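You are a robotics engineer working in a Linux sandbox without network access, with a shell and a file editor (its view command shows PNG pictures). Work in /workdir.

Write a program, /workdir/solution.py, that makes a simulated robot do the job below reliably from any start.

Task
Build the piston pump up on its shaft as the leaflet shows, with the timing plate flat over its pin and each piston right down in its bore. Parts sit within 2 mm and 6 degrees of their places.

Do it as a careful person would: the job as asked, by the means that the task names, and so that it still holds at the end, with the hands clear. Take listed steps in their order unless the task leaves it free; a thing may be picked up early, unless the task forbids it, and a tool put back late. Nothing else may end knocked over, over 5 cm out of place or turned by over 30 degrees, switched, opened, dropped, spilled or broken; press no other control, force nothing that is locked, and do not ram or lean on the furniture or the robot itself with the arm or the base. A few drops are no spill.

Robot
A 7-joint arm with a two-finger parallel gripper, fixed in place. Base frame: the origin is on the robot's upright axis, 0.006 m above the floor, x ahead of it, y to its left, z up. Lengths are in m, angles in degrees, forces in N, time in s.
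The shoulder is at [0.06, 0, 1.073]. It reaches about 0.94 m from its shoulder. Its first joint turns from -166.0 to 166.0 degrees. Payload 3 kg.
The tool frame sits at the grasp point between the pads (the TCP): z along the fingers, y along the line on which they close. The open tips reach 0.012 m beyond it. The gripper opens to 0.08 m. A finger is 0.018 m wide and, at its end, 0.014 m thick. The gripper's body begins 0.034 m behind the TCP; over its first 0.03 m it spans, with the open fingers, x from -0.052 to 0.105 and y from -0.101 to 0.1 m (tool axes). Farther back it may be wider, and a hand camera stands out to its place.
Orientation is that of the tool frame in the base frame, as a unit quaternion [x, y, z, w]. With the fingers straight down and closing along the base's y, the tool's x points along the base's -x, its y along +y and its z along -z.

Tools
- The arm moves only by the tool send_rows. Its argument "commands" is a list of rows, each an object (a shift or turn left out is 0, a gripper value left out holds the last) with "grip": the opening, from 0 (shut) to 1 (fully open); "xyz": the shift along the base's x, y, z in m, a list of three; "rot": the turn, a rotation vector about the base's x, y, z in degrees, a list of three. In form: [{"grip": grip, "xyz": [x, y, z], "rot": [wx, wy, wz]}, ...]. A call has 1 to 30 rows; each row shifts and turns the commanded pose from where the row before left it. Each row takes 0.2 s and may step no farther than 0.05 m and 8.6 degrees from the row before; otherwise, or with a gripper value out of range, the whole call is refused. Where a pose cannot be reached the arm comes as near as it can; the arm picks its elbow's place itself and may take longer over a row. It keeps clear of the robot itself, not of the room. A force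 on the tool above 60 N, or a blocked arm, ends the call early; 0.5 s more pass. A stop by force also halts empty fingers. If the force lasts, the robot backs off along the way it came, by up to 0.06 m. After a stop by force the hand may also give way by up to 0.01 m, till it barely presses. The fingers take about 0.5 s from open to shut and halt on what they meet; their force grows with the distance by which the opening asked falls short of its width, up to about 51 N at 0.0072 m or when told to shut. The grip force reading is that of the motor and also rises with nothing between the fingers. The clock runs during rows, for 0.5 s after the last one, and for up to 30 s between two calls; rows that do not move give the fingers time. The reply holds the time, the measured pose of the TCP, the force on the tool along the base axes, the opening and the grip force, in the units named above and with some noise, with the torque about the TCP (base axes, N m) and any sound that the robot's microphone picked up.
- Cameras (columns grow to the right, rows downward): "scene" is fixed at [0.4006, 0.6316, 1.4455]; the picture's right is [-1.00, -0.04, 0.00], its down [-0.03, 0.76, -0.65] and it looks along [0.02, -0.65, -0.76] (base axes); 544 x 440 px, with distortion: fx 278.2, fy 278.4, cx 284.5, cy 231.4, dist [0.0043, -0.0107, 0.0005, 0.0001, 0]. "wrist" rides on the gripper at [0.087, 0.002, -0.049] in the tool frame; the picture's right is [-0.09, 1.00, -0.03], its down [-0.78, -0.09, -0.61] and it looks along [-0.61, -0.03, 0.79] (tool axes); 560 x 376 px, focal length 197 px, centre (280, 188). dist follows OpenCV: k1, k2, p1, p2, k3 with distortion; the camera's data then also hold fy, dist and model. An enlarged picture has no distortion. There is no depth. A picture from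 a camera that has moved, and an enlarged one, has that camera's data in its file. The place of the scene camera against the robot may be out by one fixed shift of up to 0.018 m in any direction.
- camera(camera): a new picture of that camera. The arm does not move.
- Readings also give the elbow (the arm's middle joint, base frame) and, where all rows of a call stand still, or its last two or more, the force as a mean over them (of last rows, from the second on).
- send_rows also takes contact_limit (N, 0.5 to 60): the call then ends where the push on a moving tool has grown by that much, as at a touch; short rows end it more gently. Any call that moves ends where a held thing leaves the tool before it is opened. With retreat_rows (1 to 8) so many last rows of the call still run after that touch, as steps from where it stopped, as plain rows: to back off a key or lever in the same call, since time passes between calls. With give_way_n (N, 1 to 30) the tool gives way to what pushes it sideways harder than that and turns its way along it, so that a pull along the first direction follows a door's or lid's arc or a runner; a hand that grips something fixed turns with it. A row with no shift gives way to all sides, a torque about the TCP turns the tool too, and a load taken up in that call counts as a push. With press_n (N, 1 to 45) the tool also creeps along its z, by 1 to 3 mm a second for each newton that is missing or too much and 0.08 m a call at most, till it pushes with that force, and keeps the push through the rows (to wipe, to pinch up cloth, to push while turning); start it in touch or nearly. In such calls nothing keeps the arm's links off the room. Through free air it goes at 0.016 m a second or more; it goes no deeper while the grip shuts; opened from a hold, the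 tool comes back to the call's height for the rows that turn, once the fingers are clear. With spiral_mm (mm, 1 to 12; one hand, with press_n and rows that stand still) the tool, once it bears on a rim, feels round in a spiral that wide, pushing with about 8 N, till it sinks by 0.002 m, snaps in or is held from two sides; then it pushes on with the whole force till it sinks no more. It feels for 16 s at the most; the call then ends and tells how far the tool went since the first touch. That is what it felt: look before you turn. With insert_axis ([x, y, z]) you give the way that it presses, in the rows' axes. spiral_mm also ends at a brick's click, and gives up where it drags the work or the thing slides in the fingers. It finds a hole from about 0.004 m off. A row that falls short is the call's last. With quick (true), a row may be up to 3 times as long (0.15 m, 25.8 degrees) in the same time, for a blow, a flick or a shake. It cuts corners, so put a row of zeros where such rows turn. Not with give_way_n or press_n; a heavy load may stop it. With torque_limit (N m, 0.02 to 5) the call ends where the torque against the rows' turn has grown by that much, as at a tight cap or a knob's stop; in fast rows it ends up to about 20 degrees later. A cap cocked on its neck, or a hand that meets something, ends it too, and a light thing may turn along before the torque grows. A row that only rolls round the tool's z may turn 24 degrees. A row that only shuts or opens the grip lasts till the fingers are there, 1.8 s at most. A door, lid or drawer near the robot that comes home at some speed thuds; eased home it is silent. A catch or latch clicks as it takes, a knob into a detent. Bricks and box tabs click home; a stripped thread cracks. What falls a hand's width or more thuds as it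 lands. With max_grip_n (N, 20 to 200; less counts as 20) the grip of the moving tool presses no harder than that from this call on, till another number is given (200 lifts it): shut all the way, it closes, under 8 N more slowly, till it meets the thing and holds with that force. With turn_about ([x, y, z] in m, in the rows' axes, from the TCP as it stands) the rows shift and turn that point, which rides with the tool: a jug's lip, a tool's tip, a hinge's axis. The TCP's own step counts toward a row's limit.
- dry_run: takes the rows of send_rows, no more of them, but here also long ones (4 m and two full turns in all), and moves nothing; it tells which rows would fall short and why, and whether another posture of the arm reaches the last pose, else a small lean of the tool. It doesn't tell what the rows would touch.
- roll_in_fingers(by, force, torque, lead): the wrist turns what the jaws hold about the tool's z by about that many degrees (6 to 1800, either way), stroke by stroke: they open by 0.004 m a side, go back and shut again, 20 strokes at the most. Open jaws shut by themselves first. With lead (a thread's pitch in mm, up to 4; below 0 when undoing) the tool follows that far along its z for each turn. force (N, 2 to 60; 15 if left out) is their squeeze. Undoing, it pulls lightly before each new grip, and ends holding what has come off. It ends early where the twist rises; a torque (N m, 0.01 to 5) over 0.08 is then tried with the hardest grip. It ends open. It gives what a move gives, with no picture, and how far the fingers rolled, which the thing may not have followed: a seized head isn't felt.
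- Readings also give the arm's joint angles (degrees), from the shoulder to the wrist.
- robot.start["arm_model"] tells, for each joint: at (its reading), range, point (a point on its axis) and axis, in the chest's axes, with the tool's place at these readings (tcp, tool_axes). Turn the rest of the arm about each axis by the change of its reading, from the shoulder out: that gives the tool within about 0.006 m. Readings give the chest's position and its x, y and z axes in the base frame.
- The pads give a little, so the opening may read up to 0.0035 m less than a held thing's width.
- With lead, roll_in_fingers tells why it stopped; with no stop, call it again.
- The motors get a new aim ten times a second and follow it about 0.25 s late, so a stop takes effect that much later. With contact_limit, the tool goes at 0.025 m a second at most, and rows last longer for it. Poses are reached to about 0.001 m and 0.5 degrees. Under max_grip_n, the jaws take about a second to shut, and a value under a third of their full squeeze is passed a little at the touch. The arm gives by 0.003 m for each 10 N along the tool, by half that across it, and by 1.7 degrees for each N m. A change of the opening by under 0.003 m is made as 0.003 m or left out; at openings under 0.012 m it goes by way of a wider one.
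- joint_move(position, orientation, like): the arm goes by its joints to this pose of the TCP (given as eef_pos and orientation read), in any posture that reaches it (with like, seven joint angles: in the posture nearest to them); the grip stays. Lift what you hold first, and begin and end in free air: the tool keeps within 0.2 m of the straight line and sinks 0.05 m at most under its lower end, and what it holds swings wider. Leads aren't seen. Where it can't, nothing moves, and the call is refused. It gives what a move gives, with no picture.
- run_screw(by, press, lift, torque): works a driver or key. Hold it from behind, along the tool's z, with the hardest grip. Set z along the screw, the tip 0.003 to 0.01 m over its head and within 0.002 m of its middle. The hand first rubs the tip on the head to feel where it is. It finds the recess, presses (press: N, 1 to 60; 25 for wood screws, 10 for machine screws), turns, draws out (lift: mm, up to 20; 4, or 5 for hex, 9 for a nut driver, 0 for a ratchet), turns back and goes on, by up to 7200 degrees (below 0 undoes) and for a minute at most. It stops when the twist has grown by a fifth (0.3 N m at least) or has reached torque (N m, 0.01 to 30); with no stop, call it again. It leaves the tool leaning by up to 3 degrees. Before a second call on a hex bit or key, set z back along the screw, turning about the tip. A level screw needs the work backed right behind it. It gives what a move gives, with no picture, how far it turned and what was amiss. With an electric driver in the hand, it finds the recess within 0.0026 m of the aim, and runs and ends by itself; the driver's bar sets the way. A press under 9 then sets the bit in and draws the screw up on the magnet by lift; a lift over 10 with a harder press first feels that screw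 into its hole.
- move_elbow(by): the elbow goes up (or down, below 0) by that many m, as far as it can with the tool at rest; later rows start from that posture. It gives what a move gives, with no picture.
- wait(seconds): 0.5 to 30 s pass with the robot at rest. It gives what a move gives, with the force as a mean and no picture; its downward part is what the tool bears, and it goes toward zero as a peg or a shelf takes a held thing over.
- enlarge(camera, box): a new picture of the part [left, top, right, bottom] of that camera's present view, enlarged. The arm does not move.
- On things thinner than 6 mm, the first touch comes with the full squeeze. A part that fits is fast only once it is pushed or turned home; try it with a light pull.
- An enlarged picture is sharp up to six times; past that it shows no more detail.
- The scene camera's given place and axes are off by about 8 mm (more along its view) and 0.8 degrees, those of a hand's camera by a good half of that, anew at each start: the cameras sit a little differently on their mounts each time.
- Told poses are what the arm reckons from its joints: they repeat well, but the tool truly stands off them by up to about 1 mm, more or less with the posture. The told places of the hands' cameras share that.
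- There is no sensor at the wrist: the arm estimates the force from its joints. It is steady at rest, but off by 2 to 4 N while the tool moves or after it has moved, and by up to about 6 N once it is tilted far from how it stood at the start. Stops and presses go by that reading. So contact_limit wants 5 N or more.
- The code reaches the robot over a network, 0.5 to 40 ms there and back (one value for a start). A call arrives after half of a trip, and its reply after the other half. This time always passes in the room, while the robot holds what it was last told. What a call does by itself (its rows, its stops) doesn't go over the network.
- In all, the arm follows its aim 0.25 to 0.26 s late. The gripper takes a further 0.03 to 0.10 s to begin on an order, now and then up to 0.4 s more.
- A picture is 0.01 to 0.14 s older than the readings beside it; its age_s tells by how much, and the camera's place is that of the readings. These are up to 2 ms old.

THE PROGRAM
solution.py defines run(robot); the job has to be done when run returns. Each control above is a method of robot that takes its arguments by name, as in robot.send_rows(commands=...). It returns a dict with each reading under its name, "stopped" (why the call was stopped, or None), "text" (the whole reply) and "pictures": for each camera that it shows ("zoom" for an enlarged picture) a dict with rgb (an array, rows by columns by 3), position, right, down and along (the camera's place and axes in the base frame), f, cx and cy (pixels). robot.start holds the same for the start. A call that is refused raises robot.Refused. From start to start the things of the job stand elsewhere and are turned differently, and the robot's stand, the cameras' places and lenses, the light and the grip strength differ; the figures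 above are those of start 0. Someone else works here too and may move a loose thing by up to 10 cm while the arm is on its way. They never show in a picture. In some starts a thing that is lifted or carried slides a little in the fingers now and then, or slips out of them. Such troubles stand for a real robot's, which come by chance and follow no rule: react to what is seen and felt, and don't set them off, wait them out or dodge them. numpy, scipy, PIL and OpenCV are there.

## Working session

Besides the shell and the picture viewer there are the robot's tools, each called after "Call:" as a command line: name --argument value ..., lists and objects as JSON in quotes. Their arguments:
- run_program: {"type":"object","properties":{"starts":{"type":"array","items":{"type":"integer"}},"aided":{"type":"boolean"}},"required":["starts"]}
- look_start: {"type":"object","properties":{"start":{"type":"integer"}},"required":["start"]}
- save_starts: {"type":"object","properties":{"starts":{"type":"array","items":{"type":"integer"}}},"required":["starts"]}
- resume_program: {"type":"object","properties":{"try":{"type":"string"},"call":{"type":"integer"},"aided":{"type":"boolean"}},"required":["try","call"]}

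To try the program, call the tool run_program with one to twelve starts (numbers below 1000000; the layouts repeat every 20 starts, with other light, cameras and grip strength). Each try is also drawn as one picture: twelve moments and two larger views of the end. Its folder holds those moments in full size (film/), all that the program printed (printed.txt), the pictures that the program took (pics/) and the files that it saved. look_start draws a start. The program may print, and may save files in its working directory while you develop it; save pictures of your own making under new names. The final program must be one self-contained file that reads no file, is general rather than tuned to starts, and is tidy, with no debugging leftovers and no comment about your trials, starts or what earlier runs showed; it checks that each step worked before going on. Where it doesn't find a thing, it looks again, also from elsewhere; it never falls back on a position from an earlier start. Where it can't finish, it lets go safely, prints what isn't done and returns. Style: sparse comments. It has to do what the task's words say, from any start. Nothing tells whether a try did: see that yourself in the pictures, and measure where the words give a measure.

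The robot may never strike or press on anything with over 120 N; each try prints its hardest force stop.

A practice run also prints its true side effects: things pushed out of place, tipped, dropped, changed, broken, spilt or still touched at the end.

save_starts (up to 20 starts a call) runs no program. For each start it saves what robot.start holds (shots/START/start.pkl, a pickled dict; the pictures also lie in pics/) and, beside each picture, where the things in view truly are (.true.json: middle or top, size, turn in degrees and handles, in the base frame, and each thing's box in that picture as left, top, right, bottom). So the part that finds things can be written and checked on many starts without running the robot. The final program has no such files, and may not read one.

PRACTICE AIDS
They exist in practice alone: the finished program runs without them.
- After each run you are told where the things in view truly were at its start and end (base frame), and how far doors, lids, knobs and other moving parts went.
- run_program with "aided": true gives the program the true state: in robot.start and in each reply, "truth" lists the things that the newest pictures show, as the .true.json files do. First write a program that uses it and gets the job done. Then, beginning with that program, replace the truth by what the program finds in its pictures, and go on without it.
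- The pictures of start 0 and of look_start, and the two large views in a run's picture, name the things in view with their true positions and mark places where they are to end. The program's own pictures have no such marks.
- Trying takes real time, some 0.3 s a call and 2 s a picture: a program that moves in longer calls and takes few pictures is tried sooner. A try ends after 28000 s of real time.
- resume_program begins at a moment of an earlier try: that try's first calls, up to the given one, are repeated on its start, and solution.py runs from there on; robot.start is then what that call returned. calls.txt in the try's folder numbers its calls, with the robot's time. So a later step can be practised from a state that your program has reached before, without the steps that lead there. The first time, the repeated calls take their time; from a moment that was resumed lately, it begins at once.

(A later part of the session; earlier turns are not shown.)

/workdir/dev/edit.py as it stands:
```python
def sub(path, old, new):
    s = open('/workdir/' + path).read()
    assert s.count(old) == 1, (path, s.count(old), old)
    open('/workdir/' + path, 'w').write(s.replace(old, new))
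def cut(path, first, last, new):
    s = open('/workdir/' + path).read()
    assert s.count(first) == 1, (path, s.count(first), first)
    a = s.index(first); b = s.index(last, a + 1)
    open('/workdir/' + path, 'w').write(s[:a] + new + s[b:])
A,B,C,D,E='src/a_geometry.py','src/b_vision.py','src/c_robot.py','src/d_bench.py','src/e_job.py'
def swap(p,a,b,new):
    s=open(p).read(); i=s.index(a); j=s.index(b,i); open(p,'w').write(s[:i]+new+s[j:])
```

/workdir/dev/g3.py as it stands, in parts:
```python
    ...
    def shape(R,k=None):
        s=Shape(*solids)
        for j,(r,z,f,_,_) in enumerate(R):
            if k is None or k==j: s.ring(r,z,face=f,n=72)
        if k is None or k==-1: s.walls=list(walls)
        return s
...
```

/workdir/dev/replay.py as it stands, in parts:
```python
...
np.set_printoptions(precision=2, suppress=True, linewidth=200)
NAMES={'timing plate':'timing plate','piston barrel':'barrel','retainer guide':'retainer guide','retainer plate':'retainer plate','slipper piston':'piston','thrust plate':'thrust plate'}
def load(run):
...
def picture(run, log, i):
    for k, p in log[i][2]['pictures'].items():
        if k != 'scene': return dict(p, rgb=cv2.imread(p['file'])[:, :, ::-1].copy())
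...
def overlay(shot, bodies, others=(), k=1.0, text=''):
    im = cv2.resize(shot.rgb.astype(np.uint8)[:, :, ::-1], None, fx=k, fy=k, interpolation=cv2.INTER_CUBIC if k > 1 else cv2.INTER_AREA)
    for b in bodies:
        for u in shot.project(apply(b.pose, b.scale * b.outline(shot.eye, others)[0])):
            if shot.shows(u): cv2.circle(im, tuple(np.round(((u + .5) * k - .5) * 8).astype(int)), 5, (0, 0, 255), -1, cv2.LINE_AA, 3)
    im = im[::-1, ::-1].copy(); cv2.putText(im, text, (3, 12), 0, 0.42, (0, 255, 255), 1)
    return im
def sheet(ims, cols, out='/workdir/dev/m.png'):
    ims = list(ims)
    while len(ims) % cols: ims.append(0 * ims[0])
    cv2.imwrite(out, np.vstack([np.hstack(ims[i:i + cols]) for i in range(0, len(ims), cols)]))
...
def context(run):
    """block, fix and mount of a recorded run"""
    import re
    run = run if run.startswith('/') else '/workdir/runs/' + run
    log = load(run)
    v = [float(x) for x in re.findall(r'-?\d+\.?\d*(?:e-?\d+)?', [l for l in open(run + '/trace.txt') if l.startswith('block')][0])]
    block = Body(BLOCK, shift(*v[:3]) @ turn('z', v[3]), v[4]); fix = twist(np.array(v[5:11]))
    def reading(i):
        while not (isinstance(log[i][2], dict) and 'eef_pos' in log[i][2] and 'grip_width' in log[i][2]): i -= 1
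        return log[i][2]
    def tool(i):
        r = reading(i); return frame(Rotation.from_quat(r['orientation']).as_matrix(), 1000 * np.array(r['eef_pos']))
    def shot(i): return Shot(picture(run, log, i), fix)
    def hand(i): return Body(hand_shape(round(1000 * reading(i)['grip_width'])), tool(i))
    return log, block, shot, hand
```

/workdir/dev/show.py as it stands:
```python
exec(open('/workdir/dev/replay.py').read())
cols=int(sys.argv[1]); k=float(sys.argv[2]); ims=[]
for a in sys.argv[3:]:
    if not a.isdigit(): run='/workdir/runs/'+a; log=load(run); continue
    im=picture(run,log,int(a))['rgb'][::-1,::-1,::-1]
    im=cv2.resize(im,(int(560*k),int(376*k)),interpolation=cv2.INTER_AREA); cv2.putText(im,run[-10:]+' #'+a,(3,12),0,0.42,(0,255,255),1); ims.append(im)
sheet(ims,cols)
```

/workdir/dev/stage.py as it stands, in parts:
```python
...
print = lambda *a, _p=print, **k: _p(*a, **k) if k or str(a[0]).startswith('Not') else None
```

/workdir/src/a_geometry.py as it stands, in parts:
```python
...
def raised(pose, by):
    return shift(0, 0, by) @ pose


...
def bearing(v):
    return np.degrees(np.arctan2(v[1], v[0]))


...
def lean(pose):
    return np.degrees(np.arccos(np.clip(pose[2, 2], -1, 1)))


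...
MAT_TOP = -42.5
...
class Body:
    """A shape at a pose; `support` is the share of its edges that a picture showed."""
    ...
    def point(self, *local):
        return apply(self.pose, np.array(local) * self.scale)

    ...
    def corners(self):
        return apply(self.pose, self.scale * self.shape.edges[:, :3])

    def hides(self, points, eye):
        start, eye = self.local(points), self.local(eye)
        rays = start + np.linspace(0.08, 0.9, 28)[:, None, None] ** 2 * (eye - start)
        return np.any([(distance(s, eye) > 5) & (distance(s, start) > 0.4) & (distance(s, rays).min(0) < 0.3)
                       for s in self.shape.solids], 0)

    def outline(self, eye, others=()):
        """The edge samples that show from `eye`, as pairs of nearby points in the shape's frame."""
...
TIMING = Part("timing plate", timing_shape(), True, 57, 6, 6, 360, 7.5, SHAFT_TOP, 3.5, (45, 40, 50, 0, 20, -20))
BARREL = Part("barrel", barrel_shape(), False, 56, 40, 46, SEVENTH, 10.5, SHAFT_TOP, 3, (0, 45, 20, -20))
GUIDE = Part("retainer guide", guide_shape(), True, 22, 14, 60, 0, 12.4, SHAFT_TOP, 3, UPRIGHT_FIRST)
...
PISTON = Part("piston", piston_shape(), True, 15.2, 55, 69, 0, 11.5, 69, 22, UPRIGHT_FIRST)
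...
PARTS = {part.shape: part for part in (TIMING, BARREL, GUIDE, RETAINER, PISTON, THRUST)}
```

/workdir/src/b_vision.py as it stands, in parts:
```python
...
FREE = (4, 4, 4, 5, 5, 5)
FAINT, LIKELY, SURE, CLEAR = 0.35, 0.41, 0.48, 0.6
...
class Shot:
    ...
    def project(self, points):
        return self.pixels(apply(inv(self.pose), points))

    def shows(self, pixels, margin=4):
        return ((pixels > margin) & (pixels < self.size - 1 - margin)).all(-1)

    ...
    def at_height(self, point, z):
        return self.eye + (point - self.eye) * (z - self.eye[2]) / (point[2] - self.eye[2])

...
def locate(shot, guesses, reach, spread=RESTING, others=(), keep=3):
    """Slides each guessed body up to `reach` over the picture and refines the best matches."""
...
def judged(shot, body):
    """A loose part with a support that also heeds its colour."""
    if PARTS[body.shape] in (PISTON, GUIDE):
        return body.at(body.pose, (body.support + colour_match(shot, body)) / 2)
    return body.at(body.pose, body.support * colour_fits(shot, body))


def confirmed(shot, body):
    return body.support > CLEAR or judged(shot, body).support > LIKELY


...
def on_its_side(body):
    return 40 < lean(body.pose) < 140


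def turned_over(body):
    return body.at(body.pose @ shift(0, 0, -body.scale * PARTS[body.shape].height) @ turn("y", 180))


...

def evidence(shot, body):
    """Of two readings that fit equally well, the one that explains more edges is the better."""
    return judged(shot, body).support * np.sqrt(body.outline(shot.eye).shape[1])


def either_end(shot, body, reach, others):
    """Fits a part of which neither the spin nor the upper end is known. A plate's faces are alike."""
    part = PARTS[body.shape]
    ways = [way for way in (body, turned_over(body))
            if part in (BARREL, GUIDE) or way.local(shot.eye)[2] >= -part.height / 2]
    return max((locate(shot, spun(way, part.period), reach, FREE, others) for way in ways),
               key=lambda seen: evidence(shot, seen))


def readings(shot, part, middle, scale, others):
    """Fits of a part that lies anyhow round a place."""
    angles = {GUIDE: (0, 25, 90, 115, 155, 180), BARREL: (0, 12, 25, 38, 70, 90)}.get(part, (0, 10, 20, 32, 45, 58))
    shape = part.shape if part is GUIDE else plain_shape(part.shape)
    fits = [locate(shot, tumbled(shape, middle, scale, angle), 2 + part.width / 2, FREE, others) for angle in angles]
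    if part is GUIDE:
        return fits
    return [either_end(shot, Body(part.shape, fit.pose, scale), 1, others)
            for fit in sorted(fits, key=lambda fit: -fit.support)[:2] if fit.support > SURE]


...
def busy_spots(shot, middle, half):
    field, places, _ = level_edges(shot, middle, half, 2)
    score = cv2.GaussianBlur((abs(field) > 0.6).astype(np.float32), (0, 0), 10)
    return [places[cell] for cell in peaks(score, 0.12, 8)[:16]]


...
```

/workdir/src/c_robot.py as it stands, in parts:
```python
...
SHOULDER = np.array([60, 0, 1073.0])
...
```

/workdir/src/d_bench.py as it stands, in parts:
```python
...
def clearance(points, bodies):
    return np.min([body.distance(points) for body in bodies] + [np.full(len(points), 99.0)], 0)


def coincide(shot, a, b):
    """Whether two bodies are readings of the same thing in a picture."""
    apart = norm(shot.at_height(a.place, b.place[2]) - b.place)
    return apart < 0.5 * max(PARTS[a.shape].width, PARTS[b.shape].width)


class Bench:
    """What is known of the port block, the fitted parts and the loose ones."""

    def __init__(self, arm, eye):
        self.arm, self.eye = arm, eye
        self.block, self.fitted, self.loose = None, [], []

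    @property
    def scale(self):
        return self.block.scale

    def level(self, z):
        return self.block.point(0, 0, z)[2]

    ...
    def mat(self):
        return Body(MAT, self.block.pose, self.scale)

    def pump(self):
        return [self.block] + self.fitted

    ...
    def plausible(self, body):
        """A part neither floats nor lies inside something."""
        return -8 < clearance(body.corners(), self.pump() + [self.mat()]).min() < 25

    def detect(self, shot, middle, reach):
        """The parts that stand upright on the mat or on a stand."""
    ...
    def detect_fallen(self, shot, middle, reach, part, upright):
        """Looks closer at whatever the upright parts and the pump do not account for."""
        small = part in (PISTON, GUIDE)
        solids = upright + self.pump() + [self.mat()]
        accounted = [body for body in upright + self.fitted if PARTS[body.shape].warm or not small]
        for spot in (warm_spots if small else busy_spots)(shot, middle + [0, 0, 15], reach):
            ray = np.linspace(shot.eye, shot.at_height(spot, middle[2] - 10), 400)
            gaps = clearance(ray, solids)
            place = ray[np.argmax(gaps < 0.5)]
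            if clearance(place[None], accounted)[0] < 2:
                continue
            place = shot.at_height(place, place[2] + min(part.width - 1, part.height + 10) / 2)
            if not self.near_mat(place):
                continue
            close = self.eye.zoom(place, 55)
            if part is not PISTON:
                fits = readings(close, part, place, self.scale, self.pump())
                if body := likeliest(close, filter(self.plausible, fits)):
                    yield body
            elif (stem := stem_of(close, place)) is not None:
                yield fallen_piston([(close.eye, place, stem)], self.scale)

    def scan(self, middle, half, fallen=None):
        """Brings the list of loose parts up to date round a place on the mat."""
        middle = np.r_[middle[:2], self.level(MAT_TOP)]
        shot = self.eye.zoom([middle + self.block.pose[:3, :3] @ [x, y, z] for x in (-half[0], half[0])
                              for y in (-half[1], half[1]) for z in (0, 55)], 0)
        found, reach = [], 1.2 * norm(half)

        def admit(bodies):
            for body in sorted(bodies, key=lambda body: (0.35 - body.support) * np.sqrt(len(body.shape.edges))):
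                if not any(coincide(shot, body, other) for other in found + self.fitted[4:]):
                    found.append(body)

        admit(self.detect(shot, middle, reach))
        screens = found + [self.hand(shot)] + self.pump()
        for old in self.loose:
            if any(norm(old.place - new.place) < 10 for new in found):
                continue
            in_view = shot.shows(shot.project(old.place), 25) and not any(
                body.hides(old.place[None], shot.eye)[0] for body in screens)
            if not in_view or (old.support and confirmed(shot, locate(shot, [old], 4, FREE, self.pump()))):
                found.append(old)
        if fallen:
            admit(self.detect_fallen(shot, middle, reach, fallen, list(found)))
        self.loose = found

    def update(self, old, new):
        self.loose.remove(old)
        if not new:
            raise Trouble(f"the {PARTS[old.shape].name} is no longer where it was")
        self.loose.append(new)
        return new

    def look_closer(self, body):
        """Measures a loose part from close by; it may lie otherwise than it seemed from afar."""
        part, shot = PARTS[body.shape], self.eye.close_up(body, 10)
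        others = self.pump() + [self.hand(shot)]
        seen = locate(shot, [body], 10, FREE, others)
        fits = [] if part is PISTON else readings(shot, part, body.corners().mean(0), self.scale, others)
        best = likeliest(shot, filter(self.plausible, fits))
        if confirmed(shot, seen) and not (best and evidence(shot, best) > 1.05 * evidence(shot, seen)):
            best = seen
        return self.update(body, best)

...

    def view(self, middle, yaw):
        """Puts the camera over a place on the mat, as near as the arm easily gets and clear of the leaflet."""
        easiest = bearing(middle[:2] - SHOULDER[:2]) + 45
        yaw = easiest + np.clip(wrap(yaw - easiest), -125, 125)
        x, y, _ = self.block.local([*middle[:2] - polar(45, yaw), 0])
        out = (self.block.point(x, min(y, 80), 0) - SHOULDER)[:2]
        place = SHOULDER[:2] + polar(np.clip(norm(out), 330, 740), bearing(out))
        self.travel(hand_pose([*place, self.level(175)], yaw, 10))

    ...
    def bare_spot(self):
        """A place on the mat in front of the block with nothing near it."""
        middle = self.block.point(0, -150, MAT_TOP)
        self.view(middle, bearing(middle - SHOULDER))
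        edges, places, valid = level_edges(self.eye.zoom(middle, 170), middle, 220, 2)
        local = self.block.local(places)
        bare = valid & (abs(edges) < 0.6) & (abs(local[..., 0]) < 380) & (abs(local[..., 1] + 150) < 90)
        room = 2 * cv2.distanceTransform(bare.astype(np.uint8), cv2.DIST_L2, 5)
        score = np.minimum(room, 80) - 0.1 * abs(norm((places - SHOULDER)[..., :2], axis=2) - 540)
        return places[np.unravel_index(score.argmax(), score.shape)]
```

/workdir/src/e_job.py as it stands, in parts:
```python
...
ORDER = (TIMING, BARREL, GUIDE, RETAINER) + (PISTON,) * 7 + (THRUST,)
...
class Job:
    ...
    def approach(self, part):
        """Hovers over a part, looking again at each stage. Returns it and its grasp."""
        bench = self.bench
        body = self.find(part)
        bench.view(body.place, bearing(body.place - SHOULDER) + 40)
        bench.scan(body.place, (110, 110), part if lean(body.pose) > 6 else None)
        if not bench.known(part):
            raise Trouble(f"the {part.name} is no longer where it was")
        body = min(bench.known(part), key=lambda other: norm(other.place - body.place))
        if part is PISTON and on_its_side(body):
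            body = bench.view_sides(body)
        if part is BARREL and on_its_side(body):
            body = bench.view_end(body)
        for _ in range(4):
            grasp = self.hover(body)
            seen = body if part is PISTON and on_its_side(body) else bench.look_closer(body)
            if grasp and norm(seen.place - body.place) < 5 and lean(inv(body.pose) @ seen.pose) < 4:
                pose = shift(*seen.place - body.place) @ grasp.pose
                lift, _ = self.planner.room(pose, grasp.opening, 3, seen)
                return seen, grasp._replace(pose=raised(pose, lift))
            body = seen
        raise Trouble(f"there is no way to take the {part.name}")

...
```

```bash
cd /workdir && for r in 42 14 41; do sed -n "/STAGED $([ $r = 42 ] && echo near || echo over)/,\$p" runs/027_start$r/trace.txt | grep "scan\|TROUBLE\|APPR" | head -7 | cut -c1-100; done; python3 dev/show.py 3 0.7 027_start42 74 027_start14 141 220 027_start41 135 162 027_start49 184
```

```text
#54 TROUBLE STAGED near timing plate [477. 477. 903. 141.  45.   0.]
#68 scan timi(372,562,751 l13 0.81)
#74 scan 
#74 TROUBLE the timing plate is no longer where it was [382. 518. 955. 101.  10.  -0.]
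#85 scan timi(372,562,750 l13 0.79)
#91 scan 
#91 TROUBLE the timing plate is no longer where it was [382. 518. 954. 101.  10.   0.]
#114 TROUBLE STAGED over barrel [427. 303. 809. 126.  72.   0.]
#129 scan barr(444,283,772 l90 0.68) barr(547,416,772 l92 0.53)
#139 scan barr(547,416,772 l92 0.53)
#141 TROUBLE the barrel is no longer where it was [425. 524. 950. -29.  10.   0.]
#148 scan 
#150 scan 
#168 scan 
#108 TROUBLE STAGED over barrel [465. 256. 815. 113.  72.   0.]
#123 scan barr(460,264,780 l90 0.68)
#133 scan barr(460,264,780 l90 0.68)
#135 TROUBLE the barrel is no longer where it was [524. 111. 964. 112.  10.  -0.]
#150 scan barr(460,264,780 l89 0.57)
#160 scan barr(460,264,780 l89 0.57)
#162 TROUBLE the barrel is no longer where it was [525. 112. 963. 113.  10.  -0.]
```

View /workdir/dev/m.png

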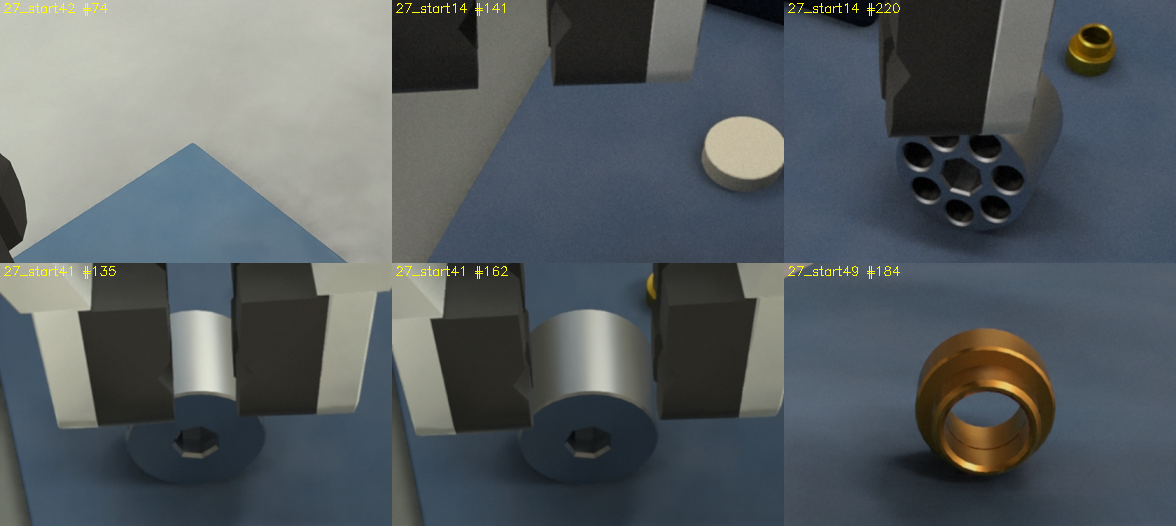

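```bash
cd /workdir && cat >> dev/replay.py <<'E'
def true_at(log, i, name):
    for j in list(range(i, -1, -1)):
        r = log[j][2]
        t = r.get('truth') if isinstance(r, dict) else None
        t = [x for x in (t if isinstance(t, list) else sum(t.values(), [])) if x['name'] == name] if t else []
        if t: return t
def fake_bench(block, fitted=0):
    b = Bench(None, None); b.block = block
    b.fitted = [Body(p.shape, raised(block.pose, p.top * block.scale), block.scale) for p in ORDER[:fitted]]
    return b
def bd(x): return '%s(%d,%d,%d l%d %.2f)' % (PARTS[x.shape].name[-9:], *x.place, lean(x.pose), x.support)
E
cat > dev/t8.py <<'E'
exec(open('/workdir/dev/replay.py').read())
ims=[]
for run,first,last,part,name,n in (('027_start42',69,74,TIMING,'timing plate',0),('027_start14',130,139,BARREL,'piston barrel',1)):
    log,block,shot,hand=context(run); bench=fake_bench(block,n)
    I=[i for i in range(first,last+1) if log[i][0]=='enlarge']; s=shot(I[0]); c=1000*np.array(true_at(log,I[0],name)[0]['centre']); mid=np.r_[c[:2],bench.level(MAT_TOP)]
    print(run,I,c,[bd(b) for b in bench.detect(s,mid,186)],[int(norm(s.at_height(p,c[2])-c)) for p in busy_spots(s,mid+[0,0,15],186)])
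    fits=readings(s,part,c,block.scale,[]); print([bd(b) for b in fits]); ims.append(overlay(s,[]))
sheet(ims,2)
E
python3 dev/t8.py
```

```text
027_start42 [70, 71, 72, 73, 74] [373. 561. 749.] ['ust plate(372,563,744 l0 0.48)', 'ner plate(298,604,748 l0 0.69)', 'ust plate(298,604,749 l0 0.55)', 'ner plate(298,603,750 l0 0.71)', 'ust plate(300,601,753 l0 0.55)', 'piston(295,438,793 l0 0.50)', 'ner guide(273,436,750 l0 0.72)'] [141, 193, 5, 229, 258, 204, 220]
['ing plate(372,562,750 l13 0.74)', 'ing plate(372,562,750 l13 0.74)']
027_start14 [131, 132, 133, 134, 135, 136, 137, 138, 139] [433. 299. 774.] ['piston(462,203,803 l0 0.56)', 'ner guide(473,211,759 l0 0.67)'] [18, 199, 153, 153, 111, 147, 174, 95]
[]
```

View /workdir/dev/m.png

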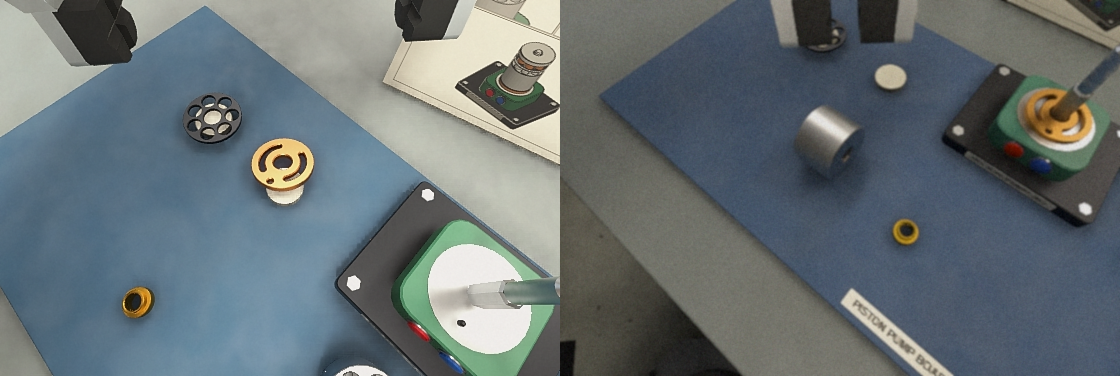

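```bash
cd /workdir && python3 - <<'X'
exec(open('dev/edit.py').read())
swap(D,'def coincide(','class Bench','''def coincide(shot, a, b):
    """Whether two bodies are readings of the same thing in a picture."""
    a_at, b_at = (body.place if body.shape is PISTON.shape else middle_of(body) for body in (a, b))
    return norm(shot.at_height(a_at, b_at[2]) - b_at) < 0.5 * max(PARTS[a.shape].width, PARTS[b.shape].width)


def distinct(shot, bodies):
    """The best reading of each thing."""
    best = []
    for body in sorted(bodies, key=lambda body: (FAINT - body.support) * detail(shot, body)):
        if not any(coincide(shot, body, other) for other in best):
            best.append(body)
    return best


''')
swap(B,'def evidence(','def either_end(','''def detail(shot, body):
    return np.sqrt(body.outline(shot.eye).shape[1])


def evidence(shot, body):
    """Of two readings that fit equally well, the one that explains more edges is the better."""
    return judged(shot, body).support * detail(shot, body)


''')
sub(B,'def turned_over(body):','''def middle_of(body):
    return body.point(0, 0, -PARTS[body.shape].height / 2)


def turned_over(body):''')
sub(D,"body.corners().mean(0), self.scale","middle_of(body), self.scale")
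swap(D,'        found, reach = [], 1.2 * norm(half)','    def update(','''        reach = 1.2 * norm(half)
        found, unseen = distinct(shot, self.detect(shot, middle, reach)), []
        screens = found + [self.hand(shot)] + self.pump()
        for old in self.loose:
            if any(old.shape is new.shape and norm(old.place - new.place) < 10 for new in found):
                continue
            others = [body for body in screens if norm(body.place - old.place) > 15]
            if not shot.shows(shot.project(old.place), 25) or any(
                    body.hides(old.place[None], shot.eye)[0] for body in others):
                unseen.append(old)
            elif not lying_piston(old) and confirmed(shot, locate(shot, [old], 4, FREE, self.pump())):
                found.append(old)
        if fallen:
            found += list(self.detect_fallen(shot, middle, reach, fallen, found + unseen))
        self.loose = [body for body in distinct(shot, found)
                      if not any(coincide(shot, body, other) for other in self.fitted[4:])]
        self.loose += [old for old in unseen if all(norm(old.place - new.place) > 10 for new in self.loose)]

''')
sub(B,'def middle_of(body):','''def lying_piston(body):
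    return body.shape is PISTON.shape and on_its_side(body)


def middle_of(body):''')
sub(E,'''        if part is PISTON and on_its_side(body):
''','''        if lying_piston(body):
''')
sub(E,"seen = body if part is PISTON and on_its_side(body) else","seen = body if lying_piston(body) else")
sub(D,'''        accounted = [body for body in upright + self.fitted if PARTS[body.shape].warm or not small]
''','''        accounted = self.fitted + [body for body in upright if body.support > (SURE if part is PISTON else CLEAR)]
        accounted = [body for body in accounted if PARTS[body.shape].warm or not small]
''')
sub(D,"    def view(self, middle, yaw):","    def view(self, middle, yaw, opening=80):")
sub(D,"self.level(175)], yaw, 10))","self.level(175)], yaw, 10), opening)")
sub(D,"        self.view(middle, bearing(middle - SHOULDER))\n","        self.view(middle, bearing(middle - SHOULDER), opening=None)\n")
sub(B,"[:2] if fit.support > SURE]","[:2] if fit.support > LIKELY]")
X
cat > dev/t9.py <<'E'
exec(open('/workdir/dev/replay.py').read())
import re
part={'barr':BARREL,'guid':GUIDE}[sys.argv[1]]; name={BARREL:'piston barrel',GUIDE:'retainer guide'}[part]
for run in sys.argv[2:]:
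    log,block,shot,hand=context(run); bench=fake_bench(block,ORDER.index(part)); T=open('/workdir/runs/'+run+'/trace.txt').read()
    a=int(re.search(r'#(\d+) TROUBLE STAGED \w+ '+part.name,T)[1]); m=re.search(r'#(\d+) FITTED %d'%(ORDER.index(part)+1),T); b=int(m[1]) if m else len(log)
    good,ghost=[],[]
    for i in range(a,b):
        if log[i][0]!='enlarge': continue
        s=shot(i); t=true_at(log,i,name)[0]; c=1000*np.array(t['centre'])
        ray=np.linspace(s.eye,s.at_height(s.eye+s.ray(s.size/2),bench.level(MAT_TOP-10)),400); place=ray[np.argmax(clearance(ray,bench.pump()+[bench.mat()])<.5)]
        place=s.at_height(place,place[2]+min(part.width-1,part.height+10)/2); px=s.f/norm(place-s.eye)
        if px<2.4 or c[2]>bench.level(10): continue
        fits=[f for f in readings(s,part,place,block.scale,bench.pump()+[hand(i)]) if bench.plausible(f) and judged(s,f).support>FAINT]
        f=max(fits,key=lambda f:evidence(s,f),default=None)
        if norm(place-c)<part.width*.6: good.append('%d:t%d/'%(i,t['tilt'])+('%d,%.2f,e%d'%(lean(f.pose),judged(s,f).support,norm(middle_of(f)-c)) if f else '-'))
        elif f and judged(s,f).support>LIKELY: ghost.append('%d:%.2f'%(i,judged(s,f).support))
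    print(run,*good,'\n   ghosts',*ghost)
E
python3 dev/t9.py barr 027_start14 027_start41 & python3 dev/t9.py guid 027_start41 027_start49 > /tmp/g; wait; cat /tmp/g
```

```text
027_start14 124:t90/89,0.68,e1 132:t90/89,0.44,e0 190:t90/- 194:t90/- 202:t90/88,0.41,e0 220:t90/80,0.48,e32 275:t90/89,0.39,e0 280:t90/89,0.39,e0 286:t90/93,0.66,e2 302:t90/95,0.50,e31 305:t90/90,0.43,e0 
   ghosts 129:0.90 134:0.73 138:0.44 139:0.43 148:0.75 173:0.68 196:0.72 198:0.73 203:0.75 208:0.60 211:0.58 213:0.76 225:0.80 235:0.69 258:0.49 283:0.43 287:0.76 290:0.86 293:0.76 294:0.75 297:0.59
027_start41 116:t90/90,0.68,e0 135:t90/88,0.53,e29 143:t90/89,0.57,e0 162:t90/89,0.47,e0 172:t90/89,0.56,e0 191:t90/89,0.52,e0 194:t90/- 211:t90/89,0.54,e0 225:t90/89,0.54,e0 229:t90/89,0.63,e0 254:t0/0,0.69,e0 
   ghosts 121:0.69 122:0.69 130:0.55 131:0.79 146:0.44 150:0.60 159:0.46 174:0.49 178:0.73 185:0.55 215:0.44 221:0.67
027_start41 330:t90/90,0.61,e0 333:t90/89,0.72,e0 353:t0/0,0.78,e1 
   ghosts
027_start49 154:t90/90,0.66,e2 157:t90/89,0.57,e1 160:t90/89,0.75,e0 176:t90/93,0.58,e8 184:t90/89,0.73,e0 204:t0/0,0.78,e0 
   ghosts 181:0.41
```

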